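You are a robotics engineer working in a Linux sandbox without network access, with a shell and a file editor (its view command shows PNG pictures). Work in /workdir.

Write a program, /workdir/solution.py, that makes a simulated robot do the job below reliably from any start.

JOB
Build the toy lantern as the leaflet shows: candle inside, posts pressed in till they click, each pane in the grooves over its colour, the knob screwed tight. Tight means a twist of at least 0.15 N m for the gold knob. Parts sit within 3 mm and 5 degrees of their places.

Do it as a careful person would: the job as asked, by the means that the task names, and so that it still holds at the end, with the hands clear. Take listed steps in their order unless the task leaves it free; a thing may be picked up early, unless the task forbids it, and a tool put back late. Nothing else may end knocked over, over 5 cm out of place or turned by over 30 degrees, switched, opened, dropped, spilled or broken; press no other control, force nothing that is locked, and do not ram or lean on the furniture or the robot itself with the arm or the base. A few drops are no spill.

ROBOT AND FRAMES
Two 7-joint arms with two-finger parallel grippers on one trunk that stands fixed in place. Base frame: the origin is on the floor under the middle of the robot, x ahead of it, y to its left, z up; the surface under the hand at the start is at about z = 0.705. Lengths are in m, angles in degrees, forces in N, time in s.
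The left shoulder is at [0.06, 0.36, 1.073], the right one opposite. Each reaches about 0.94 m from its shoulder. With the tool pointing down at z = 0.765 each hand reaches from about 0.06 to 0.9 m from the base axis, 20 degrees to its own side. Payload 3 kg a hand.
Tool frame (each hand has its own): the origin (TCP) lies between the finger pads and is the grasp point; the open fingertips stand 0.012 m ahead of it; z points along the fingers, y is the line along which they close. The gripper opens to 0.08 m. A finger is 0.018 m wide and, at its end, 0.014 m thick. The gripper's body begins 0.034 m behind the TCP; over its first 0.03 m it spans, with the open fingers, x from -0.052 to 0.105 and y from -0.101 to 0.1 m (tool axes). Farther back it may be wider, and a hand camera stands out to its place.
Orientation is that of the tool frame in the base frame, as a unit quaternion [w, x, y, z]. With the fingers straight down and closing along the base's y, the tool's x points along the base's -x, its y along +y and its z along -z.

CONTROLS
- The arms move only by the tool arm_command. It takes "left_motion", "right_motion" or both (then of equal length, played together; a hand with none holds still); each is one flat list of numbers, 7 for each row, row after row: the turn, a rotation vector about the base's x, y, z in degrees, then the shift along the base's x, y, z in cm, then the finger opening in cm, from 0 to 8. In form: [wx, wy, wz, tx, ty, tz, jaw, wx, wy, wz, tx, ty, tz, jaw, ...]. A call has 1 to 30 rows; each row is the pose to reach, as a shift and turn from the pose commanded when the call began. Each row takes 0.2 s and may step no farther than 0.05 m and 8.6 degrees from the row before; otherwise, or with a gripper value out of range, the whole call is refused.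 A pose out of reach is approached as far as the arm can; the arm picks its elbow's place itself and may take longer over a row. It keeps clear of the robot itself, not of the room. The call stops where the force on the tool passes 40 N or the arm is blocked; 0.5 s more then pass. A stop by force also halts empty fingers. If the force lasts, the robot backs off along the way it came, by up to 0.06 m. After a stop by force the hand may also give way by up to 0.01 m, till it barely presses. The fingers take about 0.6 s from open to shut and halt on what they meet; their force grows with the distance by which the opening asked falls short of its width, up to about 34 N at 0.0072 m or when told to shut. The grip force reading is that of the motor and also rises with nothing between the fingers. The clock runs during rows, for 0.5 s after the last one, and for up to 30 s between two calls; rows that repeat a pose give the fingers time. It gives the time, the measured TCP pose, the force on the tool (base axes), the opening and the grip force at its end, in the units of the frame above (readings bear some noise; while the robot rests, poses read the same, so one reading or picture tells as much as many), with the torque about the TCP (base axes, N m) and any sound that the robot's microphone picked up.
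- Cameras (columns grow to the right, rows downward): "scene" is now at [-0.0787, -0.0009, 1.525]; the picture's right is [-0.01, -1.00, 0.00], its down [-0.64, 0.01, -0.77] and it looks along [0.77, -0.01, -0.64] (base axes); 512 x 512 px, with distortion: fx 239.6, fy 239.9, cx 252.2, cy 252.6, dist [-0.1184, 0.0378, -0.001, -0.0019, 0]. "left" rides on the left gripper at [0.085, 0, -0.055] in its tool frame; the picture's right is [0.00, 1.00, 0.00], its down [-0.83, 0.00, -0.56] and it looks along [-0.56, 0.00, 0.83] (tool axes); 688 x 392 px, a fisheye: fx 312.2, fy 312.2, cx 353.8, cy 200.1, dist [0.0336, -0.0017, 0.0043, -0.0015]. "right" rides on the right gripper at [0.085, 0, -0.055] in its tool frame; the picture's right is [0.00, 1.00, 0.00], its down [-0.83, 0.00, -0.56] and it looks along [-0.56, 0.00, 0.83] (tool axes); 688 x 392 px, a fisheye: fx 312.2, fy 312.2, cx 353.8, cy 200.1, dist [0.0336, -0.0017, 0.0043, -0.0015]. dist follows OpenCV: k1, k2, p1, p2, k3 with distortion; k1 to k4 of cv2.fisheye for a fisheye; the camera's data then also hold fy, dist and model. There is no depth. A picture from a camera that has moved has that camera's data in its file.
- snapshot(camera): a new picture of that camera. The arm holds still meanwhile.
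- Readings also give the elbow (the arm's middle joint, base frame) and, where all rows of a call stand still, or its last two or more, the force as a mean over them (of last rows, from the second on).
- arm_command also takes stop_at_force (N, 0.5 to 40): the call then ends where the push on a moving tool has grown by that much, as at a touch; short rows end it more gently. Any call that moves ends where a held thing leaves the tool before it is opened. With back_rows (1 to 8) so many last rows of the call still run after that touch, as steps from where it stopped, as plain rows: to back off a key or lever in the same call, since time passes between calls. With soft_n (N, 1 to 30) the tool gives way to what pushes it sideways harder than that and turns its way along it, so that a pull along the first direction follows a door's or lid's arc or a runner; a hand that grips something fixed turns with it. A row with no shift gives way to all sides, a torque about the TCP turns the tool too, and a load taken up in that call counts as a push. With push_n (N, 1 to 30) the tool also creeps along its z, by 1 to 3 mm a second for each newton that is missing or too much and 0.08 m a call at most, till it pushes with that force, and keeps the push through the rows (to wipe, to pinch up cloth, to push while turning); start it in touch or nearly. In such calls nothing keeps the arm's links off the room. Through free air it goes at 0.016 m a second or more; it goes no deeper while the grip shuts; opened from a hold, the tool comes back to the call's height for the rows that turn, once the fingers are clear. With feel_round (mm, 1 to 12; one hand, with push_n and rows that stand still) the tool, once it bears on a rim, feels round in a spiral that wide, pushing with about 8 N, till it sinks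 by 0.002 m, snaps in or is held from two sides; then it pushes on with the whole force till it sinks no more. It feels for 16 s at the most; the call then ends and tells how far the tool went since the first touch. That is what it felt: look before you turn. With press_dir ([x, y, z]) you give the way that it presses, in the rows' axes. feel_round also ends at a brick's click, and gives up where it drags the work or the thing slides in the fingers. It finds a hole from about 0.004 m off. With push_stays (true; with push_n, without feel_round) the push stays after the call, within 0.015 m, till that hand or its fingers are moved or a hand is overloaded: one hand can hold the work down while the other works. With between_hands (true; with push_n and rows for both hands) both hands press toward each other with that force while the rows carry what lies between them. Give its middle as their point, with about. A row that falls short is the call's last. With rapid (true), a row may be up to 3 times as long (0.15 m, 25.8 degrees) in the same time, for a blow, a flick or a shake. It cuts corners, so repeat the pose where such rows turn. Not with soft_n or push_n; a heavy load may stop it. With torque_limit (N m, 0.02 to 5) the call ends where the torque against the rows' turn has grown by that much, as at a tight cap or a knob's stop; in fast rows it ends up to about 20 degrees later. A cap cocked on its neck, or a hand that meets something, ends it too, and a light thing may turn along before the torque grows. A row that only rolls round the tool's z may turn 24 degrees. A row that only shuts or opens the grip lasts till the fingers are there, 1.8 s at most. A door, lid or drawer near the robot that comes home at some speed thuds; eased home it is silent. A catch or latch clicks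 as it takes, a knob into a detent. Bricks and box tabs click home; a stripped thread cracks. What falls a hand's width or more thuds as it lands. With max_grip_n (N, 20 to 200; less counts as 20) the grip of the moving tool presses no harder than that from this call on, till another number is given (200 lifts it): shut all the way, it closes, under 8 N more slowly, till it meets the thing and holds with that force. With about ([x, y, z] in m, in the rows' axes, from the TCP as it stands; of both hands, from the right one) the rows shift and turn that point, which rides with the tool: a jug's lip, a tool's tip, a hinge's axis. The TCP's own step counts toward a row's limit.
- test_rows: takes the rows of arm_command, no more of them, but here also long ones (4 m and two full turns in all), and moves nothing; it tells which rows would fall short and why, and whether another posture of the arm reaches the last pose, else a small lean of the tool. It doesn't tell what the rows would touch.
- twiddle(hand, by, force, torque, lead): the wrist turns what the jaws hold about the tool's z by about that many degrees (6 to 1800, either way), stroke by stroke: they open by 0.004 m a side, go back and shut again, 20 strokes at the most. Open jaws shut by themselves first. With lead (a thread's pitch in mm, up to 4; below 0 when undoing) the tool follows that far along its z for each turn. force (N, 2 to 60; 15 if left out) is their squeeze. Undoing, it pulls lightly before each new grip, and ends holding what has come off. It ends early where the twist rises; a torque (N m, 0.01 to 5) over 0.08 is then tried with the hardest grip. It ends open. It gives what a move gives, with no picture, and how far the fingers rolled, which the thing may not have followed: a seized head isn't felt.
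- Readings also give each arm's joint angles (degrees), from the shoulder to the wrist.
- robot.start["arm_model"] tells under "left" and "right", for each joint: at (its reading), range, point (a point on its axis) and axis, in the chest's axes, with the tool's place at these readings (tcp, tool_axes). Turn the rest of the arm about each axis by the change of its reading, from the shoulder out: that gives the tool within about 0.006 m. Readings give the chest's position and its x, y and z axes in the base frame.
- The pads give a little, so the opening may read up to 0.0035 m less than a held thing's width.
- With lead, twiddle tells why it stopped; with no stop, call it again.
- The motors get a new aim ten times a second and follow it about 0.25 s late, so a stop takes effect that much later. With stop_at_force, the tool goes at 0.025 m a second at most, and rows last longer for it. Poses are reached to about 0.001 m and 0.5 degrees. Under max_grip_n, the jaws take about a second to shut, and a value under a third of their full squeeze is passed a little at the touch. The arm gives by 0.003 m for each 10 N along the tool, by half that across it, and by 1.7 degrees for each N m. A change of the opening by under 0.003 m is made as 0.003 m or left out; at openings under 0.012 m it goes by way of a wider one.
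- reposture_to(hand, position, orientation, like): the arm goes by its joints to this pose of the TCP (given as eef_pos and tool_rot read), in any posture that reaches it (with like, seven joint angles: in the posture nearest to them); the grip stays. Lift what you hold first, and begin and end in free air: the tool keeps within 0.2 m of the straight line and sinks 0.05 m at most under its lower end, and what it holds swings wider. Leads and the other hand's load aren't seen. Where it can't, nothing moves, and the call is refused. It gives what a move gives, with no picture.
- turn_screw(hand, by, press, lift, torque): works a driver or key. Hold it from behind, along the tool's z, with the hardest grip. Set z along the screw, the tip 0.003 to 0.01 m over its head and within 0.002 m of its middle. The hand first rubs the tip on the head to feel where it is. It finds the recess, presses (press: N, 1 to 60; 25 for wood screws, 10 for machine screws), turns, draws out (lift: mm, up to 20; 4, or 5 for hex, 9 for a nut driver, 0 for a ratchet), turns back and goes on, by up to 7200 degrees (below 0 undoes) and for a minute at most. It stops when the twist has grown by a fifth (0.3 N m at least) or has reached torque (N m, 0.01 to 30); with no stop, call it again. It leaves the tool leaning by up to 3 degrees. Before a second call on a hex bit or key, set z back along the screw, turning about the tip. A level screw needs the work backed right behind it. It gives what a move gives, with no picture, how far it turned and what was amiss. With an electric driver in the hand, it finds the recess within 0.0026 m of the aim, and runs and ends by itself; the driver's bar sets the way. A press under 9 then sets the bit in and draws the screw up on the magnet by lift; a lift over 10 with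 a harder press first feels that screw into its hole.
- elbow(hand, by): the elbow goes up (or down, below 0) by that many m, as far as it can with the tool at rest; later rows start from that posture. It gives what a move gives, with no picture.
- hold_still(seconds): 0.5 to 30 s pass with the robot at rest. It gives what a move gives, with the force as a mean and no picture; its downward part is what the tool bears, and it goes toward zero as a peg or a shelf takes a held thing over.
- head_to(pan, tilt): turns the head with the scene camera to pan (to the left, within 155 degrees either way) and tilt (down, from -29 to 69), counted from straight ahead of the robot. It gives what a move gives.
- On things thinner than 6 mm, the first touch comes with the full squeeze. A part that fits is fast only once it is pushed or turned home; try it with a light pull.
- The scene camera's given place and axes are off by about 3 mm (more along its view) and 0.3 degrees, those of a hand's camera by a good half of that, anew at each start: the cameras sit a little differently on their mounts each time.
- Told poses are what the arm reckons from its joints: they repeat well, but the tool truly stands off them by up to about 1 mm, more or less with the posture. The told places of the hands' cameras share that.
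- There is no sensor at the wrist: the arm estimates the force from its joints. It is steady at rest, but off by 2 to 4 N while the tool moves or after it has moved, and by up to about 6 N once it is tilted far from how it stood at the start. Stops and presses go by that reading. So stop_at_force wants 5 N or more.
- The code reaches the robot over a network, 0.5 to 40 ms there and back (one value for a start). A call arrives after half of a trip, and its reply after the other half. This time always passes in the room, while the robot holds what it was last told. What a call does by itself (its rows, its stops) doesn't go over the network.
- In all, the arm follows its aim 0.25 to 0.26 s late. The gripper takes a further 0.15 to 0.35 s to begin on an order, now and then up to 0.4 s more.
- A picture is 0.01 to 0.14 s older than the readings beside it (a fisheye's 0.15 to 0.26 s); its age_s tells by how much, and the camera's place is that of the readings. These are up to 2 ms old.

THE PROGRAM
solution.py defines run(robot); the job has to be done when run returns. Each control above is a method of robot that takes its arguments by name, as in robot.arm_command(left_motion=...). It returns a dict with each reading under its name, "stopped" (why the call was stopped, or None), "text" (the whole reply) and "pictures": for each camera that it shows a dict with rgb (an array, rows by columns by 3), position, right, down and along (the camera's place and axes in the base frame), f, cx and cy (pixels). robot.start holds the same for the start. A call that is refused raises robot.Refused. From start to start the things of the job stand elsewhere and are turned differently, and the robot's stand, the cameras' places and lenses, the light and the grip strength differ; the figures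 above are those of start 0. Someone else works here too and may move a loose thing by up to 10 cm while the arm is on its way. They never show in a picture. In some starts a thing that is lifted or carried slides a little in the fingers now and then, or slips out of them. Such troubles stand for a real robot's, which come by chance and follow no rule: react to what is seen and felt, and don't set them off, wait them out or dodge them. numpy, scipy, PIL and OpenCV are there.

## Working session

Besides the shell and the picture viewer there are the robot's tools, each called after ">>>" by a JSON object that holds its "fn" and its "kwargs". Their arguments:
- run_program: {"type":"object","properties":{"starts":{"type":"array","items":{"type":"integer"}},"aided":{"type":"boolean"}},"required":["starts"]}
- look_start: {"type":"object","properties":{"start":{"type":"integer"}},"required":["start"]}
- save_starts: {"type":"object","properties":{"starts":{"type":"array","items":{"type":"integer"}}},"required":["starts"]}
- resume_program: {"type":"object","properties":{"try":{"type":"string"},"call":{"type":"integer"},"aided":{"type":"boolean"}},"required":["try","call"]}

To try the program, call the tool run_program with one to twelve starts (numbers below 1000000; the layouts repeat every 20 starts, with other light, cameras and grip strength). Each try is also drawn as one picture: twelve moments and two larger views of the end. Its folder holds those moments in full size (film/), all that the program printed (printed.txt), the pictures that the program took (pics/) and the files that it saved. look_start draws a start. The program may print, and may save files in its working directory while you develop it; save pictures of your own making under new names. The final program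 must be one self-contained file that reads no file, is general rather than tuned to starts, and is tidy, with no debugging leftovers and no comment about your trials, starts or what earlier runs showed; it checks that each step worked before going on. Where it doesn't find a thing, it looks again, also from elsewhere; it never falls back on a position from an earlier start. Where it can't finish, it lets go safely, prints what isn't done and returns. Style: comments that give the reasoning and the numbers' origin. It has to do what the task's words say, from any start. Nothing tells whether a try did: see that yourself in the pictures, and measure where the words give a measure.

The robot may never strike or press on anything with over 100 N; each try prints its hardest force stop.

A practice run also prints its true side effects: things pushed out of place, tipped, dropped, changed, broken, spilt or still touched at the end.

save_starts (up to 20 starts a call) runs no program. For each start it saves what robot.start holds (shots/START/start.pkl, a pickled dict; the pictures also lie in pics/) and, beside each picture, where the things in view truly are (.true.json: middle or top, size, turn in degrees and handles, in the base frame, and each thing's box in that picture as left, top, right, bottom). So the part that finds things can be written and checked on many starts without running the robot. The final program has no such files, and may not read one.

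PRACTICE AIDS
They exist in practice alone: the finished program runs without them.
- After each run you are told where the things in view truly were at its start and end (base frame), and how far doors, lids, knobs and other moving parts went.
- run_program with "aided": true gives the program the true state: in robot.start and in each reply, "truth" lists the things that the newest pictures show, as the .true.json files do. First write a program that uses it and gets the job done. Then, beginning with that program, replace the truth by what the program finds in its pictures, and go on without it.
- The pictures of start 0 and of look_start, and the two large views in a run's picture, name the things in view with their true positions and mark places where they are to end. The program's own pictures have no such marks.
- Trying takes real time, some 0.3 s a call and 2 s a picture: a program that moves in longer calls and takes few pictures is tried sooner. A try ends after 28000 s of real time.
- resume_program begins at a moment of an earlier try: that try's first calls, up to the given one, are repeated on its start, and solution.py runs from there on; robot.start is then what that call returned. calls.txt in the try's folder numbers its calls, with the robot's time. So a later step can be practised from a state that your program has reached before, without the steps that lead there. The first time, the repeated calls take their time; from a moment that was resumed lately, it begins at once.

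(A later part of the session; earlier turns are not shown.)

>>> {"fn": "run_program", "kwargs": {"starts": [101,119,103,102,104,105,106,107], "aided": true}}

```text
start 101: the program ran to its end; ended at 634 s after 382 calls; force stops 0; side effects: none; picture: runs/024_start101/film.png
truly, at the start (base frame, m): lantern base middle [0.699, -0.13, 0.72], turned -23.0 degrees; toy candle middle [0.508, -0.056, 0.729], turned 108.0 degrees; red picture pane middle [0.732, -0.36, 0.759], turned -90.0 degrees; yellow picture pane middle [0.672, -0.36, 0.759], turned -90.0 degrees; yellow picture pane middle [0.552, -0.36, 0.759], turned -90.0 degrees; red picture pane middle [0.612, -0.36, 0.759], turned -90.0 degrees; square lantern roof middle [0.584, -0.502, 0.758], turned -90.0 degrees; green lantern bead middle [0.535, -0.122, 0.713], turned -80.0 degrees; round lantern roof middle [0.715, -0.469, 0.724], turned -134.0 degrees; lantern post middle [0.705, 0.23, 0.774], turned -90.0 degrees; lantern post middle [0.705, 0.17, 0.774], turned -90.0 degrees; lantern post middle [0.705, 0.11, 0.774], turned -90.0 degrees; lantern post middle [0.705, 0.05, 0.774], turned -90.0 degrees; gold knob middle [0.614, 0.065, 0.721], turned -3.0 degrees; tray of lantern posts middle [0.645, 0.14, 0.715], turned -90.0 degrees; tray of lantern panes middle [0.64, -0.44, 0.716], turned -90.0 degrees
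truly, at the end (base frame, m): lantern base middle [0.699, -0.133, 0.72], turned -24.0 degrees; toy candle middle [0.699, -0.133, 0.753], turned 69.0 degrees; red picture pane middle [0.715, -0.095, 0.778], turned 157.0 degrees; yellow picture pane middle [0.738, -0.149, 0.778], turned -114.0 degrees; yellow picture pane middle [0.66, -0.116, 0.778], turned -113.0 degrees; red picture pane middle [0.682, -0.171, 0.778], turned 156.0 degrees; square lantern roof middle [0.698, -0.133, 0.878], turned -23.0 degrees; green lantern bead middle [0.698, -0.133, 0.879], turned -133.0 degrees; round lantern roof middle [0.699, -0.132, 0.901], turned -136.0 degrees; lantern post middle [0.754, -0.111, 0.777], turned -23.0 degrees; lantern post middle [0.677, -0.078, 0.777], turned -114.0 degrees; lantern post middle [0.721, -0.188, 0.777], turned -114.0 degrees; lantern post middle [0.644, -0.155, 0.777], turned -114.0 degrees; gold knob middle [0.698, -0.133, 0.926], turned 142.0 degrees; tray of lantern panes middle [0.642, -0.44, 0.716], turned -91.0 degrees
truly, parts that move: left birch drawer slides from 0 (shut) to 304 (open) mm: 0 at the start, 0 to 0 on the way, 0 at the end; top grey drawer slides from 0 (shut) to 296 (open) mm: 0 at the start, 0 to 0 on the way, 0 at the end; middle birch drawer slides from 0 (shut) to 304 (open) mm: 0 at the start, 0 to 0 on the way, 0 at the end
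The lantern is built and its knob is tight.

start 119: the program ran to its end; ended at 649 s after 400 calls; force stops 0; side effects: none; picture: runs/024_start119/film.png
truly, at the start (base frame, m): lantern base middle [0.716, -0.075, 0.72], turned 7.0 degrees; toy candle middle [0.588, -0.059, 0.729], turned 53.0 degrees; red picture pane middle [0.733, -0.251, 0.759], turned -91.0 degrees; yellow picture pane middle [0.673, -0.25, 0.759], turned -91.0 degrees; yellow picture pane middle [0.553, -0.248, 0.759], turned -91.0 degrees; red picture pane middle [0.613, -0.249, 0.759], turned -91.0 degrees; square lantern roof middle [0.584, -0.39, 0.758], turned -91.0 degrees; green lantern bead middle [0.625, 0.319, 0.718], turned -31.0 degrees; round lantern roof middle [0.72, -0.385, 0.724], turned -91.0 degrees; lantern post middle [0.705, 0.33, 0.774], turned -90.0 degrees; lantern post middle [0.705, 0.27, 0.774], turned -90.0 degrees; lantern post middle [0.705, 0.21, 0.774], turned -90.0 degrees; lantern post middle [0.705, 0.15, 0.774], turned -90.0 degrees; gold knob middle [0.528, 0.176, 0.721], turned 91.0 degrees; tray of lantern panes middle [0.641, -0.329, 0.716], turned -91.0 degrees; tray of lantern posts middle [0.645, 0.24, 0.715], turned -90.0 degrees
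truly, at the end (base frame, m): lantern base middle [0.715, -0.076, 0.72], turned 5.0 degrees; yellow picture pane middle [0.672, -0.079, 0.778], turned -86.0 degrees; red picture pane middle [0.718, -0.117, 0.778], turned -176.0 degrees; square lantern roof middle [0.714, -0.075, 0.878], turned -85.0 degrees; green lantern bead middle [0.714, -0.075, 0.879], turned -27.0 degrees; round lantern roof middle [0.714, -0.075, 0.901], turned -137.0 degrees; lantern post middle [0.676, -0.121, 0.777], turned 5.0 degrees; lantern post middle [0.669, -0.037, 0.777], turned -85.0 degrees; lantern post middle [0.76, -0.114, 0.777], turned -86.0 degrees; gold knob middle [0.714, -0.075, 0.926], turned -94.0 degrees; tray of lantern panes middle [0.641, -0.329, 0.716], turned -91.0 degrees; tray of lantern posts middle [0.645, 0.24, 0.715], turned -90.0 degrees
truly, parts that move: left birch drawer slides from 0 (shut) to 304 (open) mm: 0 at the start, 0 to 0 on the way, 0 at the end; top grey drawer slides from 0 (shut) to 296 (open) mm: 0 at the start, 0 to 0 on the way, 0 at the end; middle birch drawer slides from 0 (shut) to 304 (open) mm: 0 at the start, 0 to 0 on the way, 0 at the end
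The lantern is built and its knob is tight.

start 103: the program ran to its end; ended at 610 s after 387 calls; force stops 0; side effects: none; picture: runs/024_start103/film.png
truly, at the start (base frame, m): lantern base middle [0.503, 0.067, 0.72], turned -175.0 degrees; toy candle middle [0.49, 0.554, 0.729], turned 132.0 degrees; red picture pane middle [0.532, -0.16, 0.759], turned -90.0 degrees; yellow picture pane middle [0.472, -0.16, 0.759], turned -90.0 degrees; yellow picture pane middle [0.352, -0.16, 0.759], turned -90.0 degrees; red picture pane middle [0.412, -0.16, 0.759], turned -90.0 degrees; square lantern roof middle [0.384, -0.302, 0.758], turned -90.0 degrees; green lantern bead middle [0.319, 0.538, 0.713], turned 21.0 degrees; round lantern roof middle [0.52, -0.295, 0.724], turned -90.0 degrees; lantern post middle [0.505, 0.43, 0.774], turned -90.0 degrees; lantern post middle [0.505, 0.37, 0.774], turned -90.0 degrees; lantern post middle [0.505, 0.31, 0.774], turned -90.0 degrees; lantern post middle [0.505, 0.25, 0.774], turned -90.0 degrees; gold knob middle [0.286, 0.226, 0.716], turned 52.0 degrees; blue cylinder block middle [0.658, -0.243, 0.724], turned -73.0 degrees; red cube block middle [0.68, -0.19, 0.721], turned -90.0 degrees
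truly, at the end (base frame, m): lantern base middle [0.502, 0.068, 0.72], turned 152.0 degrees; red picture pane middle [0.482, 0.031, 0.778], turned 152.0 degrees; yellow picture pane middle [0.539, 0.049, 0.778], turned -118.0 degrees; yellow picture pane middle [0.464, 0.088, 0.778], turned -118.0 degrees; square lantern roof middle [0.501, 0.068, 0.878], turned -117.0 degrees; green lantern bead middle [0.502, 0.068, 0.879], turned 53.0 degrees; round lantern roof middle [0.502, 0.068, 0.901], turned -169.0 degrees; lantern post middle [0.445, 0.051, 0.777], turned -27.0 degrees; lantern post middle [0.519, 0.012, 0.777], turned -28.0 degrees; lantern post middle [0.558, 0.086, 0.777], turned -28.0 degrees; lantern post middle [0.484, 0.125, 0.777], turned -118.0 degrees; gold knob middle [0.501, 0.068, 0.926], turned 35.0 degrees; tray of lantern posts middle [0.445, 0.34, 0.715], turned -90.0 degrees; glockenspiel mallet middle [0.562, -0.52, 0.713], turned -90.0 degrees; green hexagon block middle [0.658, -0.349, 0.724], turned -39.0 degrees; tray of lantern panes middle [0.44, -0.24, 0.716], turned -90.0 degrees
truly, parts that move: shape sorter lid turns from 0 (shut) to 115 (open) degrees: -0 at the start, -0 to -0 on the way, -0 at the end; left birch drawer slides from 0 (shut) to 304 (open) mm: 0 at the start, 0 to 0 on the way, 0 at the end; top grey drawer slides from 0 (shut) to 296 (open) mm: 0 at the start, 0 to 0 on the way, 0 at the end; middle birch drawer slides from 0 (shut) to 304 (open) mm: 0 at the start, 0 to 0 on the way, 0 at the end
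The lantern is built and its knob is tight.

start 102: the program ran to its end; ended at 634 s after 378 calls; force stops 5, the hardest at 55 N; side effects: none; picture: runs/024_start102/film.png
truly, at the start (base frame, m): lantern base middle [0.573, -0.07, 0.72], turned 92.0 degrees; toy candle middle [0.449, -0.179, 0.729], turned 127.0 degrees; red picture pane middle [0.634, -0.308, 0.759], turned -91.0 degrees; yellow picture pane middle [0.574, -0.307, 0.759], turned -91.0 degrees; yellow picture pane middle [0.454, -0.304, 0.759], turned -91.0 degrees; red picture pane middle [0.514, -0.305, 0.759], turned -91.0 degrees; square lantern roof middle [0.484, -0.447, 0.758], turned -91.0 degrees; green lantern bead middle [0.379, 0.085, 0.713], turned -78.0 degrees; round lantern roof middle [0.623, -0.475, 0.724], turned 40.0 degrees; lantern post middle [0.61, 0.261, 0.774], turned -86.0 degrees; lantern post middle [0.613, 0.202, 0.774], turned -86.0 degrees; lantern post middle [0.617, 0.142, 0.774], turned -86.0 degrees; lantern post middle [0.621, 0.082, 0.774], turned -86.0 degrees; gold knob middle [0.539, 0.251, 0.721], turned -130.0 degrees; tray of lantern panes middle [0.541, -0.386, 0.716], turned -91.0 degrees; tray of lantern posts middle [0.555, 0.168, 0.715], turned -86.0 degrees
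truly, at the end (base frame, m): lantern base middle [0.573, -0.073, 0.72], turned 89.0 degrees; red picture pane middle [0.531, -0.072, 0.778], turned -91.0 degrees; yellow picture pane middle [0.573, -0.115, 0.778], turned 179.0 degrees; yellow picture pane middle [0.573, -0.03, 0.778], turned 179.0 degrees; square lantern roof middle [0.574, -0.072, 0.878], turned -91.0 degrees; green lantern bead middle [0.574, -0.072, 0.879], turned -65.0 degrees; round lantern roof middle [0.573, -0.072, 0.901], turned -20.0 degrees; lantern post middle [0.615, -0.115, 0.777], turned -1.0 degrees; lantern post middle [0.616, -0.031, 0.777], turned -1.0 degrees; lantern post middle [0.532, -0.03, 0.777], turned -1.0 degrees; lantern post middle [0.531, -0.114, 0.777], turned -91.0 degrees; gold knob middle [0.499, -0.1, 0.717], turned 166.0 degrees; tray of lantern panes middle [0.541, -0.386, 0.716], turned -91.0 degrees; tray of lantern posts middle [0.555, 0.168, 0.715], turned -86.0 degrees; blue cylinder block middle [0.758, -0.393, 0.724], turned -73.0 degrees; green hexagon block middle [0.758, -0.499, 0.724], turned -39.0 degrees
truly, parts that move: left birch drawer slides from 0 (shut) to 304 (open) mm: 0 at the start, 0 to 0 on the way, 0 at the end; top grey drawer slides from 0 (shut) to 296 (open) mm: 0 at the start, 0 to 0 on the way, 0 at the end; middle birch drawer slides from 0 (shut) to 304 (open) mm: 0 at the start, 0 to 0 on the way, 0 at the end
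Not finished: no knob could be found and picked up. Not built in: knob.

start 104: the program ran to its end; ended at 415 s after 259 calls; force stops 0; side effects: none; picture: runs/024_start104/film.png
truly, at the start (base frame, m): lantern base middle [0.661, -0.03, 0.72], turned 102.0 degrees; toy candle middle [0.582, 0.346, 0.734], turned -83.0 degrees; red picture pane middle [0.682, -0.26, 0.759], turned -90.0 degrees; yellow picture pane middle [0.622, -0.26, 0.759], turned -90.0 degrees; yellow picture pane middle [0.502, -0.26, 0.759], turned -90.0 degrees; red picture pane middle [0.562, -0.26, 0.759], turned -90.0 degrees; square lantern roof middle [0.534, -0.402, 0.758], turned -90.0 degrees; green lantern bead middle [0.507, 0.451, 0.713], turned 124.0 degrees; round lantern roof middle [0.676, -0.373, 0.724], turned -42.0 degrees; lantern post middle [0.665, 0.315, 0.774], turned -88.0 degrees; lantern post middle [0.667, 0.255, 0.774], turned -88.0 degrees; lantern post middle [0.669, 0.195, 0.774], turned -88.0 degrees; lantern post middle [0.671, 0.135, 0.774], turned -88.0 degrees; gold knob middle [0.462, 0.0, 0.716], turned 81.0 degrees; tray of lantern posts middle [0.608, 0.223, 0.715], turned -88.0 degrees; tray of lantern panes middle [0.59, -0.34, 0.716], turned -90.0 degrees
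truly, at the end (base frame, m): lantern base middle [0.661, -0.031, 0.72], turned 101.0 degrees; yellow picture pane middle [0.67, -0.072, 0.778], turned -168.0 degrees; red picture pane middle [0.62, -0.04, 0.778], turned -78.0 degrees; square lantern roof middle [0.661, -0.03, 0.878], turned -79.0 degrees; green lantern bead middle [0.506, 0.451, 0.713], turned 123.0 degrees; round lantern roof middle [0.676, -0.373, 0.724], turned -42.0 degrees; lantern post middle [0.611, 0.002, 0.777], turned 11.0 degrees; lantern post middle [0.628, -0.08, 0.777], turned 11.0 degrees; lantern post middle [0.711, -0.064, 0.777], turned 11.0 degrees; gold knob middle [0.462, 0.0, 0.716], turned 81.0 degrees; tray of lantern panes middle [0.59, -0.34, 0.716], turned -90.0 degrees; tray of lantern posts middle [0.608, 0.223, 0.715], turned -88.0 degrees; middle birch drawer middle [0.581, -0.428, 0.591], slid to 0.0 (shut 0.0, open 0.304)
truly, parts that move: top grey drawer slides from 0 (shut) to 296 (open) mm: 0 at the start, 0 to 0 on the way, 0 at the end; left birch drawer slides from 0 (shut) to 304 (open) mm: 0 at the start, 0 to 0 on the way, 0 at the end; middle birch drawer slides from 0 (shut) to 304 (open) mm: 0 at the start, 0 to 0 on the way, 0 at the end
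Not finished: the bead could not be brought over its place. Not built in: bead, round roof, knob.

start 105: the program ran to its end; ended at 645 s after 376 calls; force stops 0; side effects: none; picture: runs/024_start105/film.png
truly, at the start (base frame, m): lantern base middle [0.568, -0.129, 0.72], turned -128.0 degrees; toy candle middle [0.39, 0.248, 0.729], turned -144.0 degrees; red picture pane middle [0.632, -0.31, 0.759], turned -90.0 degrees; yellow picture pane middle [0.572, -0.31, 0.759], turned -90.0 degrees; yellow picture pane middle [0.452, -0.31, 0.759], turned -90.0 degrees; red picture pane middle [0.512, -0.31, 0.759], turned -90.0 degrees; square lantern roof middle [0.484, -0.452, 0.758], turned -90.0 degrees; green lantern bead middle [0.434, -0.062, 0.713], turned 51.0 degrees; round lantern roof middle [0.605, -0.415, 0.724], turned 98.0 degrees; lantern post middle [0.614, 0.261, 0.774], turned -91.0 degrees; lantern post middle [0.613, 0.201, 0.774], turned -91.0 degrees; lantern post middle [0.612, 0.141, 0.774], turned -91.0 degrees; lantern post middle [0.61, 0.081, 0.774], turned -91.0 degrees; gold knob middle [0.386, 0.133, 0.716], turned -147.0 degrees; tray of lantern panes middle [0.54, -0.39, 0.716], turned -90.0 degrees; tray of lantern posts middle [0.552, 0.172, 0.715], turned -91.0 degrees
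truly, at the end (base frame, m): lantern base middle [0.566, -0.136, 0.72], turned -123.0 degrees; red picture pane middle [0.531, -0.112, 0.778], turned -123.0 degrees; yellow picture pane middle [0.543, -0.171, 0.778], turned 147.0 degrees; square lantern roof middle [0.567, -0.135, 0.878], turned -33.0 degrees; round lantern roof middle [0.567, -0.136, 0.901], turned 124.0 degrees; lantern post middle [0.578, -0.194, 0.777], turned -33.0 degrees; lantern post middle [0.554, -0.077, 0.777], turned -34.0 degrees; lantern post middle [0.508, -0.148, 0.777], turned -123.0 degrees; gold knob middle [0.567, -0.135, 0.926], turned -134.0 degrees; tray of lantern panes middle [0.541, -0.39, 0.716], turned -90.0 degrees; tray of lantern posts middle [0.552, 0.172, 0.715], turned -91.0 degrees; blue cylinder block middle [0.758, -0.393, 0.724], turned -73.0 degrees; green hexagon block middle [0.758, -0.499, 0.724], turned -39.0 degrees; yellow triangle block middle [0.785, -0.443, 0.724], turned -56.0 degrees; blue stacking ring middle [0.735, -0.27, 0.714], turned -90.0 degrees; middle birch drawer middle [0.531, -0.478, 0.591], slid to 0.0 (shut 0.0, open 0.304)
truly, parts that move: left birch drawer slides from 0 (shut) to 304 (open) mm: 0 at the start, 0 to 0 on the way, 0 at the end; top grey drawer slides from 0 (shut) to 296 (open) mm: 0 at the start, 0 to 0 on the way, 0 at the end; middle birch drawer slides from 0 (shut) to 304 (open) mm: 0 at the start, 0 to 0 on the way, 0 at the end
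The lantern is built and its knob is tight.

start 106: the program ran to its end; ended at 584 s after 370 calls; force stops 0; side effects: none; picture: runs/024_start106/film.png
truly, at the start (base frame, m): lantern base middle [0.638, 0.015, 0.72], turned 67.0 degrees; toy candle middle [0.482, 0.009, 0.729], turned -101.0 degrees; red picture pane middle [0.682, -0.16, 0.759], turned -90.0 degrees; yellow picture pane middle [0.622, -0.16, 0.759], turned -90.0 degrees; yellow picture pane middle [0.502, -0.16, 0.759], turned -90.0 degrees; red picture pane middle [0.562, -0.16, 0.759], turned -90.0 degrees; square lantern roof middle [0.534, -0.302, 0.758], turned -90.0 degrees; green lantern bead middle [0.475, 0.549, 0.713], turned 64.0 degrees; round lantern roof middle [0.67, -0.295, 0.724], turned -90.0 degrees; lantern post middle [0.658, 0.421, 0.774], turned -92.0 degrees; lantern post middle [0.656, 0.361, 0.774], turned -92.0 degrees; lantern post middle [0.654, 0.301, 0.774], turned -92.0 degrees; lantern post middle [0.652, 0.241, 0.774], turned -92.0 degrees; gold knob middle [0.596, 0.398, 0.721], turned -124.0 degrees; tray of lantern posts middle [0.595, 0.333, 0.715], turned -92.0 degrees; tray of lantern panes middle [0.59, -0.24, 0.716], turned -90.0 degrees
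truly, at the end (base frame, m): lantern base middle [0.637, 0.011, 0.72], turned 62.0 degrees; red picture pane middle [0.6, 0.03, 0.778], turned -118.0 degrees; yellow picture pane middle [0.618, -0.027, 0.778], turned 152.0 degrees; square lantern roof middle [0.637, 0.012, 0.878], turned -28.0 degrees; green lantern bead middle [0.637, 0.012, 0.879], turned 65.0 degrees; round lantern roof middle [0.637, 0.011, 0.901], turned -95.0 degrees; lantern post middle [0.655, -0.046, 0.777], turned -28.0 degrees; lantern post middle [0.62, 0.068, 0.777], turned -28.0 degrees; lantern post middle [0.58, -0.007, 0.777], turned -118.0 degrees; gold knob middle [0.637, 0.012, 0.926], turned -84.0 degrees; tray of lantern posts middle [0.594, 0.333, 0.715], turned -92.0 degrees; tray of lantern panes middle [0.591, -0.24, 0.716], turned -90.0 degrees; glockenspiel mallet middle [0.712, -0.52, 0.713], turned -90.0 degrees
truly, parts that move: left birch drawer slides from 0 (shut) to 304 (open) mm: 0 at the start, 0 to 0 on the way, 0 at the end; top grey drawer slides from 0 (shut) to 296 (open) mm: 0 at the start, 0 to 0 on the way, 0 at the end; middle birch drawer slides from 0 (shut) to 304 (open) mm: 0 at the start, 0 to 0 on the way, 0 at the end
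The lantern is built and its knob is tight.

start 107: the program ran to its end; ended at 607 s after 376 calls; force stops 0; side effects: none; picture: runs/024_start107/film.png
truly, at the start (base frame, m): lantern base middle [0.524, -0.076, 0.72], turned -127.0 degrees; toy candle middle [0.438, 0.221, 0.734], turned 108.0 degrees; red picture pane middle [0.582, -0.31, 0.759], turned -90.0 degrees; yellow picture pane middle [0.522, -0.31, 0.759], turned -90.0 degrees; yellow picture pane middle [0.402, -0.31, 0.759], turned -90.0 degrees; red picture pane middle [0.462, -0.31, 0.759], turned -90.0 degrees; square lantern roof middle [0.434, -0.452, 0.758], turned -90.0 degrees; green lantern bead middle [0.389, 0.152, 0.718], turned 95.0 degrees; round lantern roof middle [0.355, -0.2, 0.719], turned -165.0 degrees; lantern post middle [0.555, 0.28, 0.774], turned -90.0 degrees; lantern post middle [0.555, 0.22, 0.774], turned -90.0 degrees; lantern post middle [0.555, 0.16, 0.774], turned -90.0 degrees; lantern post middle [0.555, 0.1, 0.774], turned -90.0 degrees; gold knob middle [0.371, -0.012, 0.716], turned -50.0 degrees; tray of lantern panes middle [0.49, -0.39, 0.716], turned -90.0 degrees; blue cylinder block middle [0.708, -0.393, 0.724], turned -73.0 degrees
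truly, at the end (base frame, m): lantern base middle [0.524, -0.072, 0.72], turned -135.0 degrees; red picture pane middle [0.553, -0.102, 0.778], turned -136.0 degrees; yellow picture pane middle [0.494, -0.101, 0.778], turned 135.0 degrees; red picture pane middle [0.494, -0.042, 0.778], turned -135.0 degrees; square lantern roof middle [0.524, -0.072, 0.878], turned -46.0 degrees; round lantern roof middle [0.524, -0.072, 0.901], turned 170.0 degrees; lantern post middle [0.524, -0.131, 0.777], turned -45.0 degrees; lantern post middle [0.583, -0.072, 0.777], turned -45.0 degrees; lantern post middle [0.524, -0.012, 0.777], turned -46.0 degrees; lantern post middle [0.465, -0.071, 0.777], turned -136.0 degrees; gold knob middle [0.524, -0.072, 0.926], turned 10.0 degrees; tray of lantern panes middle [0.49, -0.39, 0.716], turned -90.0 degrees; blue cylinder block middle [0.708, -0.393, 0.724], turned -73.0 degrees; tray of lantern posts middle [0.495, 0.19, 0.715], turned -90.0 degrees; green hexagon block middle [0.708, -0.499, 0.724], turned -39.0 degrees; yellow triangle block middle [0.735, -0.443, 0.724], turned -56.0 degrees
truly, parts that move: shape sorter lid turns from 0 (shut) to 115 (open) degrees: -0 at the start, -0 to -0 on the way, -0 at the end; left birch drawer slides from 0 (shut) to 304 (open) mm: 0 at the start, 0 to 0 on the way, 0 at the end; top grey drawer slides from 0 (shut) to 296 (open) mm: 0 at the start, 0 to 0 on the way, 0 at the end; middle birch drawer slides from 0 (shut) to 304 (open) mm: 0 at the start, 0 to 0 on the way, 0 at the end
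The lantern is built and its knob is tight.
```

```bash
cd /workdir; python3 dev/brief.py -q 024_start101 024_start119 024_start103 024_start102 024_start104 024_start105 024_start106 024_start107
```

```text
== 024_start101
candle       1.00 0.97 | [0,0,-2]0 | 0.7, FEEL
post         1.00 0.99 | [-1,0,34]0 | 0.2, FEEL
post         0.99 0.98 | [9,0,33]0 | -0.0, FEEL
post         0.90 0.93 | [19,0,31]0 | 0.1, FEEL
post         0.90 0.90 | [0,0,34]0 | -0.2, FEEL
square roof  0.93 0.93 | [2,0,19]0 | -0.1, FEEL
knob         1.00 0.78 | [1,0,3]0 [1,0,1]0 [-1,1,2]0 [1,0,2]0 [0,0,0]0 [0,-1,2]0 [0,1,1]0 [1,-1,0]0 | 1.3, FEEL
== 024_start119
candle       1.00 0.38 1.00 0.99 | [0,0,-3]0 | sight False, 0.8, SURVEY
post         0.94 0.94 | [10,-1,34]0 | -0.2, FEEL
post         1.00 1.00 | [19,-1,31]0 | 0.0, FEEL
post         0.95 0.95 | [1,0,33]0 | -0.4, FEEL
knob         1.00 0.92 0.91 | [0,0,3]0 [2,0,4]0 [4,0,3]0 [2,-1,4]0 | 0.6
== 024_start103
post         0.93 0.95 | [-1,0,34]0 | -0.4, FEEL
knob         1.00 0.85 | [-2,0,6]0 [-1,0,4]0 [1,0,5]0 [0,0,3]0 [2,1,5]0 [1,0,3]0 [1,0,5]0 | 9.6, 0.1
== 024_start102
candle       1.00 0.98 | [0,0,-1]0 | 0.3, FEEL
post         0.99 0.98 | [1,0,34]0 | -0.3, FEEL
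post         0.96 0.95 | [1,0,33]1 | -0.4, FEEL
post         0.96 0.94 | [1,0,34]0 | -0.2, FEEL
bead         0.81 0.95 | [-5,0,11]0 | 1.7, REACH
knob         0.93 0.75 0.76 0.76 0.96 0.89 0.70 0.60 0.00 | [1,0,2]0 [1,0,2]6 | inspect, see_home False, sight False, SURVEY, heard: thud
== 024_start104
post         0.93 0.96 | [0,0,34]0 [-2,1,35]0 | -0.5, FEEL
post         0.93 0.99 | [2,0,33]0 [0,0,33]0 | -0.2, FEEL
post         0.94 0.96 | [1,0,34]0 | -0.6, FEEL
bead         0.92 0.91 | [-5,0,9]0 | PUTBACK, REACH
== 024_start105
post         0.95 0.95 | [0,0,34]0 | -0.4, FEEL
post         1.00 0.99 | [-1,0,34]1 | -0.5, FEEL
square roof  0.93 0.94 | [1,0,21]0 [2,0,19]0 | -0.0, FEEL
bead         1.00 0.91 | [-5,0,10]0 [-4,0,8]0 | 0.3, FEEL
knob         0.90 0.87 | [1,0,2]0 [1,0,2]2 [1,0,2]0 [-2,0,2]0 [2,0,2]0 [0,0,1]0 [2,0,2]0 [1,0,0]0 [1,0,2]0 [0,0,0]0 | 0.1, FEEL
== 024_start106
post         0.98 0.97 | [1,0,51]0 [0,-1,53]0 [0,1,53]0 | -0.3, FEEL
knob         0.97 0.79 | [0,0,3]0 [2,0,2]0 [0,0,3]0 [2,0,3]0 [0,0,3]0 [0,0,0]0 | 0.6
== 024_start107
post         0.93 0.96 | [0,-1,34]0 [0,1,33]0 | -0.5, FEEL
post         0.95 0.94 | [0,-1,34]0 [0,1,34]0 | -0.7, FEEL
post         1.00 0.96 | [0,0,34]0 | -0.5, FEEL
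knob         0.86 0.74 | [1,0,3]0 [0,1,1]0 [2,0,1]0 [0,0,1]0 [2,0,1]0 [-1,0,2]0 [1,0,1]0 [1,0,-1]0 [3,0,-2]0 | 0.3, FEEL
```

```bash
cd /workdir && awk '/> build_in knob/{f=1} f' runs/024_start102/log.txt | cut -c1-230 | head -120
```

```text
> build_in knob 
> fetch knob 
> sight left knob 
    c278 t464 r [458.6 -420.7 1020.5 0.3 14.8 0.0] F -0.4 -0.7 0.1 Tz -0.29 w 40.5   
    c279 t467 l [539.4 251.0 970.9 0.5 0.1 -64.8] F -0.4 -0.3 -0.6 Tz 0.15 w 45.0   
   refine knob [75] [540.4 249.1 705.0 0.0 0.0 0.0] d [0.9 -2.2 -5.6 0.0 0.0 0.0] 0.93
   fit sight [75] [540.4 249.1 705.0 0.0 0.0 0.0] d [0.0 -0.0 -0.0 0.0 0.0 0.0] 0.93
    c281 t471 l [540.1 249.1 755.1 0.1 -0.3 -30.3] F -0.8 -0.1 0.7 Tz 0.09 w 45.0   
   refine knob [75, 76] [540.4 249.8 710.7 0.0 0.0 0.0] d [0.0 0.7 5.7 0.0 0.0 0.0] 0.75
   fit sight [76] [540.4 249.9 710.9 0.0 0.0 0.0] d [-0.0 0.1 0.2 0.0 0.0 0.0] 0.76
    c283 t472 l [540.2 249.9 761.0 -0.2 0.1 -29.9] F -0.5 -0.2 0.2 Tz 0.2 w 45.0   
   refine knob [76, 77] [540.7 249.8 710.3 0.0 0.0 0.0] d [0.3 -0.1 -0.3 0.0 0.0 0.0] 0.76
   fit sight [77] [540.7 249.8 710.4 0.0 0.0 0.0] d [-0.0 0.1 0.0 0.0 0.0 0.0] 0.83
< sight True 
> grip left knob 
    c285 t473 l [540.2 249.7 755.8 -0.2 0.1 -29.9] F -0.6 0.0 0.6 Tz 0.08 w 45.0   
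    c286 t475 l [540.3 249.5 724.1 0.3 -0.1 -29.9] F -0.4 -0.6 1.6 Tz 0.01 w 45.0   
    c287 t477 l [540.3 249.6 724.1 0.3 -0.1 -30.0] F -0.5 -0.7 1.5 Tz 0.16 w 27.0   
< grip True 
    c288 t478 l [541.0 249.6 748.4 0.2 -0.1 -30.0] F 0.6 -0.3 -0.4 Tz 0.11 w 27.0   T[1, 0, 2] tilt 0
> aim left 
    c289 t482 l [574.7 -71.0 970.0 0.0 0.0 29.0] F 0.4 0.2 0.1 Tz 0.15 w 27.0   T[2, 0, 3] tilt 0
   fit see_grip [78] [575.3 -71.3 970.1 0.1 -0.1 29.1] d [-0.3 -0.2 -0.2 0.0 0.0 0.0] 0.64
   fit see_grip [78] [581.1 -68.2 964.0 -1.8 3.3 29.1] d [-6.8 -0.2 5.9 0.0 3.9 0.0] 0.66
   fit see_lantern [78] [574.9 -72.1 729.1 0.0 0.0 89.4] d [-1.0 0.3 0.1 0.0 -0.0 0.1] 0.94
    c291 t484 l [574.1 -72.0 965.4 -0.5 0.1 29.5] F 0.5 0.1 0.9 Tz -0.02 w 27.0   T[1, 0, 2] tilt 1
   fit see_grip [79] [574.7 -72.3 965.1 -0.4 -0.0 29.6] d [-0.2 -0.1 0.1 0.0 0.0 0.0] 0.64
   fit see_grip [79] [579.1 -70.1 960.3 -3.4 5.2 29.5] d [-5.2 -0.3 4.9 0.0 6.1 0.0] 0.75
   fit see_lantern [79] [574.7 -72.0 729.0 0.0 0.0 89.4] d [0.1 0.2 0.0 0.0 -0.0 0.0] 0.94
> enter left 
    c293 t486 l [568.9 -74.3 946.3 3.3 -4.8 29.3] F 0.9 -1.4 -0.7 Tz 0.26 w 27.0   T[1, 0, 2] tilt 6
    c294 t487 l [569.0 -75.0 946.3 3.1 -5.2 29.3] F 0.8 -0.8 -0.7 Tz 0.01 w 27.0   T[2, 0, 2] tilt 6
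    c295 t489 l [569.3 -75.1 940.0 2.6 -5.1 29.4] F 0.5 -0.5 0.5 Tz -0.04 w 27.0 row 6 (left hand): TOUCH  T[2, 0, 3] tilt 6
< enter True 
> press_home left 
    c296 t489 l [569.3 -75.0 939.9 3.2 -5.3 29.3] F -0.1 -1.9 4.1 Tz 0.11 w 27.0   T[2, 0, 3] tilt 6
    c297 t491 l [568.6 -73.2 940.1 -1.0 -6.1 -10.7] F -3.1 1.3 5.3 Tz 0.09 w 27.0   T[2, 0, 3] tilt 6
< press_home True 
> let_go left
    c298 t492 l [568.6 -73.2 940.1 -1.0 -6.1 -10.7] F -0.2 -0.9 0.3 Tz 0.09 w 31.8  ['heard: thud'] 
    c299 t493 l [568.6 -73.2 940.1 -1.0 -6.1 -10.7] F -0.3 -0.9 0.2 Tz 0.09 w 45.9   
    c300 t495 l [569.0 -73.9 967.9 -1.0 -6.1 -10.7] F -0.2 -0.2 -0.1 Tz -0.07 w 45.9   
> see_home left knob  
> inspect left knob 
   fit see_lantern [80] [574.1 -72.2 728.8 -0.0 0.1 89.3] d [-0.2 0.6 -0.2 0.1 0.0 -0.1] 0.58
   fit inspect [80] [574.3 -72.2 914.8 -0.0 0.1 89.3] d [0.0 0.0 0.0 0.0 0.0 0.0] 0.00
   fit inspect [80] [574.3 -72.2 921.8 -0.0 0.1 89.3] d [0.0 0.0 0.0 0.0 0.0 0.0] 0.00
    c302 t498 l [574.0 -72.1 979.9 0.3 -0.0 -75.0] F -0.3 0.2 0.5 Tz -0.01 w 45.9   
   fit see_lantern [81] [574.2 -73.3 728.7 0.0 -0.0 89.3] d [-1.1 -0.2 -0.3 -0.0 -0.0 0.1] 0.55
   fit inspect [81] [574.2 -73.4 914.7 0.0 -0.0 89.3] d [0.0 0.0 0.0 0.0 0.0 0.0] 0.00
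   fit inspect [81] [574.2 -73.4 921.7 0.0 -0.0 89.3] d [0.0 0.0 0.0 0.0 0.0 0.0] 0.00
    c304 t502 l [573.9 -71.8 980.1 -0.1 -0.1 14.9] F -0.5 -0.4 0.2 Tz 0.04 w 45.9   
   fit see_lantern [82] [574.6 -72.2 728.7 -0.0 0.1 89.3] d [1.2 -0.4 -0.3 0.1 0.0 -0.0] 0.62
   fit inspect [82] [574.9 -72.1 914.7 -0.0 0.1 89.3] d [0.0 0.0 0.0 0.0 0.0 0.0] 0.00
   fit inspect [82] [574.9 -72.1 921.7 -0.0 0.1 89.3] d [0.0 0.0 0.0 0.0 0.0 0.0] 0.00
< inspect  
< see_home False 
> survey 
    c306 t506 l [460.2 419.9 1019.6 -0.2 14.9 -0.1] F -0.1 0.8 0.6 Tz 0.19 w 45.9   
    c307 t509 r [460.6 -119.2 1019.8 -0.2 14.9 -0.3] F -1.1 -0.1 -1.3 Tz -0.39 w 79.5   
    c309 t511 r [660.3 -121.6 1019.4 -0.2 15.1 -0.1] F -0.3 -0.2 -2.0 Tz -0.27 w 79.5   
    c311 t514 r [659.4 -420.9 1020.7 -0.1 15.1 -0.0] F -0.2 -1.6 -1.1 Tz -0.28 w 79.5   
    c313 t516 r [460.3 -420.6 1019.9 -0.1 15.1 -0.0] F 0.4 -1.1 -1.1 Tz -0.2 w 79.5   
    c315 t520 l [460.3 120.6 1020.3 0.1 15.1 0.1] F 0.0 0.1 0.9 Tz 0.03 w 79.8   
    c317 t522 l [658.8 120.6 1020.2 0.1 15.1 0.1] F 1.2 1.3 0.2 Tz 0.28 w 79.8   
    c319 t524 l [659.6 420.3 1019.8 0.0 15.1 0.0] F 1.0 0.1 0.5 Tz 0.12 w 79.8   
    c321 t527 l [459.8 420.2 1020.4 -0.1 15.1 -0.0] F 0.4 -0.3 0.4 Tz 0.17 w 79.8   
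> find_lantern 
< find_lantern True [574.2 -71.0 729.6 0.0 0.0 89.3]
> find_parts 
< find_parts  knob[498.4 -100.9 710.6 0.0 0.0 0.0] trays 2
> fetch knob 
> sight right knob 
    c323 t538 r [498.2 -101.2 972.1 0.1 0.1 64.9] F 0.4 -0.6 -2.0 Tz -0.26 w 45.6   
   refine knob [91] [498.5 -99.1 705.0 0.0 0.0 0.0] d [0.1 1.9 -5.6 0.0 0.0 0.0] 0.76
   fit sight [91] [498.5 -99.1 705.0 0.0 0.0 0.0] d [-0.0 -0.0 0.0 0.0 0.0 0.0] 0.76
    c325 t541 r [498.1 -99.7 853.9 -0.8 0.3 29.7] F -3.5 -0.2 3.6 Tz -0.32 w 45.6 row 10 (right hand): the force on the tool passed its limit at 40 N (the readings are from after the stop)  
> sight right knob 
    c326 t543 r [498.6 -99.1 971.2 0.2 -0.2 20.4] F -1.0 -0.6 -0.3 Tz -0.25 w 45.6   
   refine knob [92] [500.1 -99.8 705.0 0.0 0.0 0.0] d [1.6 -0.7 -0.0 0.0 0.0 0.0] 0.96
   fit sight [92] [500.1 -99.8 705.0 0.0 0.0 0.0] d [0.0 -0.0 -0.0 0.0 0.0 0.0] 0.96
    c328 t546 r [500.7 -99.8 852.8 0.4 0.1 -15.2] F -4.2 -1.8 4.8 Tz -0.12 w 45.3 row 10 (right hand): the force on the tool passed its limit at 40 N (the readings are from after the stop)  
> sight right knob 
    c329 t548 r [500.6 -100.4 963.9 -0.2 -0.3 47.3] F -0.5 -1.0 -1.7 Tz -0.33 w 45.6   
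    c330 t551 r [500.3 -99.8 971.4 -0.4 0.2 110.0] F 0.1 -0.8 -1.8 Tz -0.03 w 45.6   
   refine knob [93] [496.9 -97.3 705.0 0.0 0.0 0.0] d [-3.2 2.5 0.0 0.0 0.0 0.0] 0.89
   fit sight [93] [496.9 -97.3 705.0 0.0 0.0 0.0] d [0.0 -0.0 0.0 0.0 0.0 0.0] 0.89
    c332 t554 r [497.6 -97.4 859.9 0.1 -0.1 75.0] F -1.1 -1.0 1.6 Tz -0.12 w 45.3 row 10 (right hand): the force on the tool passed its limit at 40 N (the readings are from after the stop)  
> sight right knob 
    c333 t558 r [496.4 -98.3 971.2 0.2 -0.0 -25.1] F 0.9 -0.8 -0.8 Tz -0.17 w 45.6   
   refine knob [94] [498.6 -99.1 710.0 0.0 0.0 0.0] d [1.7 -1.8 5.0 0.0 0.0 0.0] 0.70
   fit sight [94] [498.6 -99.1 710.0 0.0 0.0 0.0] d [0.0 -0.0 -0.0 0.0 0.0 0.0] 0.70
    c335 t560 r [499.8 -99.4 891.9 0.5 -0.1 -60.1] F -2.2 -1.8 3.1 Tz -0.18 w 45.6 row 9 (right hand): the force on the tool passed its limit at 40 N (the readings are from after the stop)  
> sight right knob 
    c336 t564 r [499.4 -99.4 964.6 -0.2 0.1 16.2] F -0.1 -1.1 -1.3 Tz -0.16 w 45.6   
    c337 t566 r [498.4 -99.0 971.4 0.0 0.2 85.1] F -1.2 -0.9 -1.1 Tz -0.37 w 45.6   
   refine knob [95] [498.4 -98.4 710.0 0.0 0.0 0.0] d [-0.3 0.6 0.1 0.0 0.0 0.0] 0.60
   fit sight [95] [498.4 -98.5 710.1 0.0 0.0 0.0] d [0.0 -0.0 0.0 0.0 0.0 0.0] 0.60
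    c339 t569 r [505.1 -95.9 885.3 2.0 -5.1 120.0] F -1.1 -1.8 -0.2 Tz -0.27 w 45.3 row 10 (right hand): the force on the tool passed its limit at 55 N (the readings are from after the stop)  
> sight right knob 
    c340 t571 r [497.5 -98.7 972.0 -0.8 1.0 129.6] F -0.6 -1.6 -2.0 Tz -0.39 w 45.6   
   refine knob [96] [498.4 -98.4 705.0 0.0 0.0 0.0] d [0.0 0.0 -5.0 0.0 0.0 0.0] 0.00
   fit sight [96] [498.4 -98.4 705.0 0.0 0.0 0.0] d [0.0 0.0 0.0 0.0 0.0 0.0] 0.00
< sight False 
> survey 
    c342 t574 r [511.2 -65.7 999.4 -6.8 5.5 54.6] F -1.3 0.2 -2.4 Tz -0.18 w 79.5   
    c343 t576 r [519.6 -39.5 1020.7 0.1 14.7 0.3] F -0.5 -0.1 -2.7 Tz -0.31 w 79.5   
    c345 t579 r [719.9 -40.8 1020.1 0.2 15.2 -0.3] F -1.1 -1.2 -0.9 Tz -0.28 w 79.5   
    c347 t582 r [719.8 -341.3 1020.3 -0.1 15.2 -0.1] F -0.9 -1.0 -0.9 Tz -0.27 w 79.5   
    c349 t584 r [520.2 -341.1 1019.3 -0.3 15.1 0.3] F -0.3 -1.3 -1.9 Tz -0.42 w 79.5   
    c351 t585 r [459.8 -420.9 1020.1 0.1 14.9 0.0] F 0.7 0.1 -0.2 Tz -0.24 w 79.5   
    c352 t588 l [519.9 39.9 1020.1 -0.1 15.1 -0.0] F 0.9 0.8 0.7 Tz 0.03 w 79.8   
    c354 t590 l [719.1 40.4 1020.0 -0.1 15.1 -0.0] F 0.5 0.4 1.3 Tz 0.11 w 79.8   
    c356 t593 l [719.9 340.1 1021.0 0.0 15.1 0.0] F 0.0 -0.3 1.0 Tz 0.06 w 79.8   
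    c358 t596 l [518.8 340.6 1019.6 -0.1 15.1 -0.0] F 0.1 0.2 1.7 Tz 0.07 w 79.8   
> find_lantern 
< find_lantern True [573.7 -71.3 730.0 0.0 0.0 89.4]
> find_parts 
< find_parts   trays 2
> survey 
```

```bash
cd /workdir && awk '/> build_in bead/{f=1} f' runs/024_start104/log.txt | cut -c1-330 | head -70; awk '/> build_in bead/{f=1} /> build_in round/{f=0} f' runs/024_start102/log.txt | cut -c1-330 | head -40
```

```text
> build_in bead 
> fetch bead 
> sight left bead 
    c232 t373 r [460.4 -419.5 1020.4 -0.3 14.9 0.2] F -0.7 0.3 -1.3 Tz 0.05 w 26.0   
    c233 t376 l [567.2 318.7 974.0 27.5 12.6 -65.0] F 2.2 0.5 1.3 Tz 0.12 w 45.0   
   refine bead [65] [506.4 449.8 705.0 0.0 0.0 0.0] d [0.1 0.7 0.0 0.0 0.0 0.0] 0.92
   fit sight [65] [506.3 449.8 705.0 0.0 0.0 0.0] d [-0.0 -0.0 -0.0 0.0 0.0 0.0] 0.92
    c235 t380 l [505.9 449.9 748.1 14.9 25.7 -29.9] F 1.7 1.6 -0.4 Tz 0.18 w 45.0   
   refine bead [65, 66] [506.4 450.3 705.1 0.0 0.0 0.0] d [0.0 0.5 0.1 0.0 0.0 0.0] 0.91
   fit sight [66] [506.3 450.3 705.2 0.0 0.0 0.0] d [-0.1 0.0 0.1 0.0 0.0 0.0] 0.89
< sight True 
> grip left bead 
    c237 t380 l [506.7 451.0 743.0 14.9 25.7 -29.9] F 2.6 0.3 -0.7 Tz 0.2 w 45.0   
    c238 t382 l [506.2 450.8 724.1 14.9 26.2 -29.9] F 2.2 1.0 1.6 Tz 0.06 w 45.0   
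    c239 t384 l [506.3 450.1 724.0 14.9 26.2 -29.9] F 2.4 1.1 1.3 Tz 0.11 w 26.7   
< grip True 
    c240 t385 l [505.9 449.8 747.9 14.9 26.2 -29.9] F 3.9 0.6 -1.0 Tz 0.04 w 26.7   T[-5, 0, 9] tilt 0
> aim left 
    c241 t388 l [582.1 225.3 974.1 21.3 21.7 -44.3] F 1.6 1.5 1.4 Tz 0.12 w 26.7   T[-5, 0, 10] tilt 0
    c242 t390 l [656.8 5.9 975.9 25.7 15.6 -58.6] F 1.8 2.1 0.1 Tz 0.2 w 26.7  ['left hand out of reach, approached as far as the arm can: row 6 (row 6: the arm is stretched; short by 0.006 m and 0.0 degrees)'] T[-5, 1, 10] tilt 0
    c243 t391 l [656.2 5.8 974.7 25.8 15.9 -58.6] F 1.3 0.6 -0.1 Tz 0.15 w 26.7  ['left hand out of reach, approached as far as the arm can: row 1 (row 1: the arm is stretched; short by 0.028 m and 2.0 degrees)'] T[-5, 0, 9] tilt 0
    c244 t392 l [655.9 5.0 974.8 25.6 15.8 -58.6] F 1.7 0.2 0.3 Tz 0.14 w 26.7  ['left hand out of reach, approached as far as the arm can: row 1 (row 1: the arm is stretched; short by 0.028 m and 2.0 degrees)'] T[-5, 1, 10] tilt 0
    c245 t393 l [655.9 5.1 974.7 25.6 15.8 -58.6] F 1.7 0.2 0.2 Tz 0.14 w 26.7  ['left hand out of reach, approached as far as the arm can: row 1 (row 1: the arm is stretched; short by 0.027 m and 2.0 degrees)'] T[-5, 1, 10] tilt 0
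    c246 t394 l [655.5 4.2 974.6 25.6 15.7 -58.7] F 1.9 0.5 0.4 Tz 0.17 w 26.7  ['left hand out of reach, approached as far as the arm can: row 1 (row 1: the arm is stretched; short by 0.027 m and 2.0 degrees)'] T[-5, 1, 10] tilt 0
    c247 t394 l [655.7 3.2 974.3 25.6 15.6 -59.0] F 2.8 0.2 0.1 Tz 0.12 w 26.7  ['left hand out of reach, approached as far as the arm can: row 1 (row 1: the arm is stretched; short by 0.027 m and 2.0 degrees)'] T[-5, 1, 10] tilt 0
    c248 t396 l [654.8 2.0 973.9 25.6 15.6 -59.0] F 3.5 0.9 -0.1 Tz 0.21 w 26.7  ['left hand out of reach, approached as far as the arm can: row 1 (row 1: the arm is stretched; short by 0.026 m and 1.0 degrees)'] T[-5, 1, 10] tilt 0
    c249 t396 l [654.8 1.1 973.9 25.6 15.5 -58.9] F 3.1 0.3 0.5 Tz 0.2 w 26.7  ['left hand out of reach, approached as far as the arm can: row 1 (row 1: the arm is stretched; short by 0.026 m and 1.0 degrees)'] T[-5, 1, 10] tilt 0
    c250 t397 l [654.4 0.1 973.9 25.6 15.4 -58.9] F 1.4 -0.6 1.0 Tz -0.05 w 26.7  ['left hand out of reach, approached as far as the arm can: row 1 (row 1: the arm is stretched; short by 0.026 m and 1.0 degrees)'] T[-5, 1, 10] tilt 0
    c251 t398 l [654.4 0.0 973.9 25.8 15.2 -59.4] F 1.4 0.9 1.6 Tz 0.02 w 26.7  ['left hand out of reach, approached as far as the arm can: row 1 (row 1: the arm is stretched; short by 0.04 m and 2.0 degrees)'] T[-5, 1, 10] tilt 0
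> clear_away
> put_back left
    c252 t401 l [518.3 412.8 974.2 15.8 25.4 -32.4] F 2.4 0.0 0.1 Tz 0.14 w 26.7   T[-5, 0, 10] tilt 0
    c253 t404 l [507.0 450.5 769.6 15.0 26.3 -29.6] F 3.5 0.7 -1.2 Tz 0.3 w 26.7   T[-5, 0, 9] tilt 0
    c254 t407 l [506.0 450.6 723.9 15.2 26.2 -30.0] F 3.3 0.4 -1.3 Tz 0.07 w 26.7 row 10 (left hand): TOUCH  T[-5, 0, 10] tilt 0
> let_go left
    c255 t408 l [506.0 450.6 723.9 15.2 26.2 -30.0] F 3.3 0.4 -1.3 Tz 0.07 w 31.6   
    c256 t409 l [506.1 450.6 724.0 15.2 26.2 -30.0] F 3.3 0.4 -1.3 Tz 0.07 w 44.6   
    c257 t410 l [505.7 450.3 745.6 15.2 26.2 -30.0] F 2.9 0.9 -0.9 Tz 0.14 w 44.6   
    c258 t413 l [460.5 420.4 1020.3 0.2 15.2 0.3] F 1.8 1.5 -0.4 Tz 0.15 w 44.6   
    c259 t415 r [459.7 -420.4 1020.8 -0.3 14.8 0.2] F 0.1 0.7 -1.3 Tz 0.16 w 26.0   
> build_in bead 
> fetch bead 
> sight left bead 
    c235 t396 r [460.5 -420.0 1020.9 -0.1 15.1 -0.3] F 0.3 -1.1 -2.0 Tz -0.37 w 26.1   
    c236 t399 l [324.6 247.2 989.0 -6.1 -14.2 -24.0] F 0.0 -0.3 0.5 Tz -0.18 w 45.0  ['left hand out of reach, approached as far as the arm can: row 8 (row 8: joint 2, 4 at its end (1 is at the shoulder); short by 0.014 m and 3.0 degrees)'] 
    c237 t400 l [324.3 245.3 989.2 -6.1 -14.1 -24.0] F -0.2 0.1 0.8 Tz -0.03 w 45.0  ['left hand out of reach, approached as far as the arm can: row 1 (row 1: joint 2, 4 at its end (1 is at the shoulder); short by 0.024 m and 4.0 degrees)'] 
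> sight left bead 
    c238 t403 l [514.8 35.8 974.5 9.9 27.9 -20.1] F 0.3 0.8 0.7 Tz 0.24 w 45.0   
   refine bead [65] [378.6 84.2 705.0 0.0 0.0 0.0] d [-0.5 -1.6 -0.3 0.0 0.0 0.0] 0.81
   fit sight [65] [378.6 84.3 705.0 0.0 0.0 0.0] d [0.0 0.0 -0.0 0.0 0.0 0.0] 0.81
    c240 t406 l [377.6 84.6 747.6 -7.8 28.9 14.8] F 0.6 0.8 1.4 Tz 0.04 w 45.0   
   refine bead [65, 66] [379.1 84.5 705.4 0.0 0.0 0.0] d [0.5 0.2 0.4 0.0 0.0 0.0] 0.95
   fit sight [66] [379.1 84.5 705.6 0.0 0.0 0.0] d [-0.0 -0.0 0.1 0.0 0.0 0.0] 0.99
< sight True 
> grip left bead 
    c242 t407 l [378.8 85.4 742.6 -7.8 28.9 14.8] F 0.6 1.0 1.4 Tz 0.08 w 45.0   
    c243 t409 l [379.6 84.7 724.6 -7.6 29.2 15.1] F 1.0 1.0 1.3 Tz 0.01 w 45.0   
    c244 t410 l [379.5 84.5 724.6 -7.6 29.2 15.1] F 1.0 1.0 1.5 Tz 0.01 w 27.0   
< grip True 
    c245 t411 l [378.8 83.4 748.1 -7.6 29.2 15.1] F 1.3 1.1 0.3 Tz 0.25 w 27.0   T[-5, 0, 11] tilt 0
> aim left 
    c246 t415 l [618.4 -45.5 975.2 -14.8 26.2 29.3] F 1.4 -0.2 -0.5 Tz -0.06 w 27.0   T[-5, 0, 10] tilt 0
   fit see_grip [67] [619.0 -45.7 974.5 -14.7 26.3 29.2] d [-0.5 -0.0 0.6 0.0 0.0 0.0] 0.96
   fit see_grip [67] [619.8 -45.2 974.2 -16.5 29.5 29.2] d [-1.5 0.0 0.4 0.0 3.7 0.0] 0.98
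   fit see_lantern [67] [574.3 -71.8 728.6 0.0 -0.0 89.4] d [-1.1 -0.2 -0.4 -0.0 -0.0 0.1] 0.92
    c248 t417 l [573.6 -72.1 970.6 -15.0 26.5 29.8] F 1.1 1.4 1.2 Tz 0.11 w 27.0   T[-5, 0, 10] tilt 0
   fit see_grip [68] [574.0 -72.3 970.8 -14.9 26.4 29.9] d [0.2 -0.1 -0.1 0.0 0.1 0.0] 0.96
   fit see_grip [68] [574.9 -71.7 971.1 -17.2 30.3 29.9] d [-0.6 -0.1 -0.8 0.0 4.6 0.0] 0.92
   fit see_lantern [68] [574.2 -71.8 728.7 -0.0 -0.0 89.4] d [-0.0 0.1 -0.3 -0.0 0.0 0.0] 0.91
> enter left 
    c250 t419 l [574.3 -71.3 947.7 -14.8 26.1 29.1] F 0.8 0.1 1.7 Tz 0.13 w 27.0   T[-5, 0, 10] tilt 0
    c251 t421 l [573.9 -71.1 931.5 -14.7 26.1 29.2] F 0.5 0.1 0.4 Tz 0.09 w 27.0   T[-6, 0, 10] tilt 0
< enter True 
> press_home left 
    c252 t423 l [574.5 -71.8 898.3 -14.7 26.1 29.2] F 0.7 0.9 -0.1 Tz 0.14 w 27.0   T[-5, 0, 10] tilt 0
< press_home True 
> let_go left
    c253 t424 l [574.6 -71.8 898.4 -14.7 26.1 29.2] F 0.7 0.9 0.1 Tz 0.14 w 32.1   
    c254 t426 l [574.6 -71.8 898.4 -14.7 26.1 29.2] F 0.7 0.8 0.0 Tz 0.14 w 45.0   
    c255 t427 l [574.2 -71.8 920.8 -14.7 26.1 29.2] F 0.9 0.9 -0.2 Tz 0.09 w 45.0   
```

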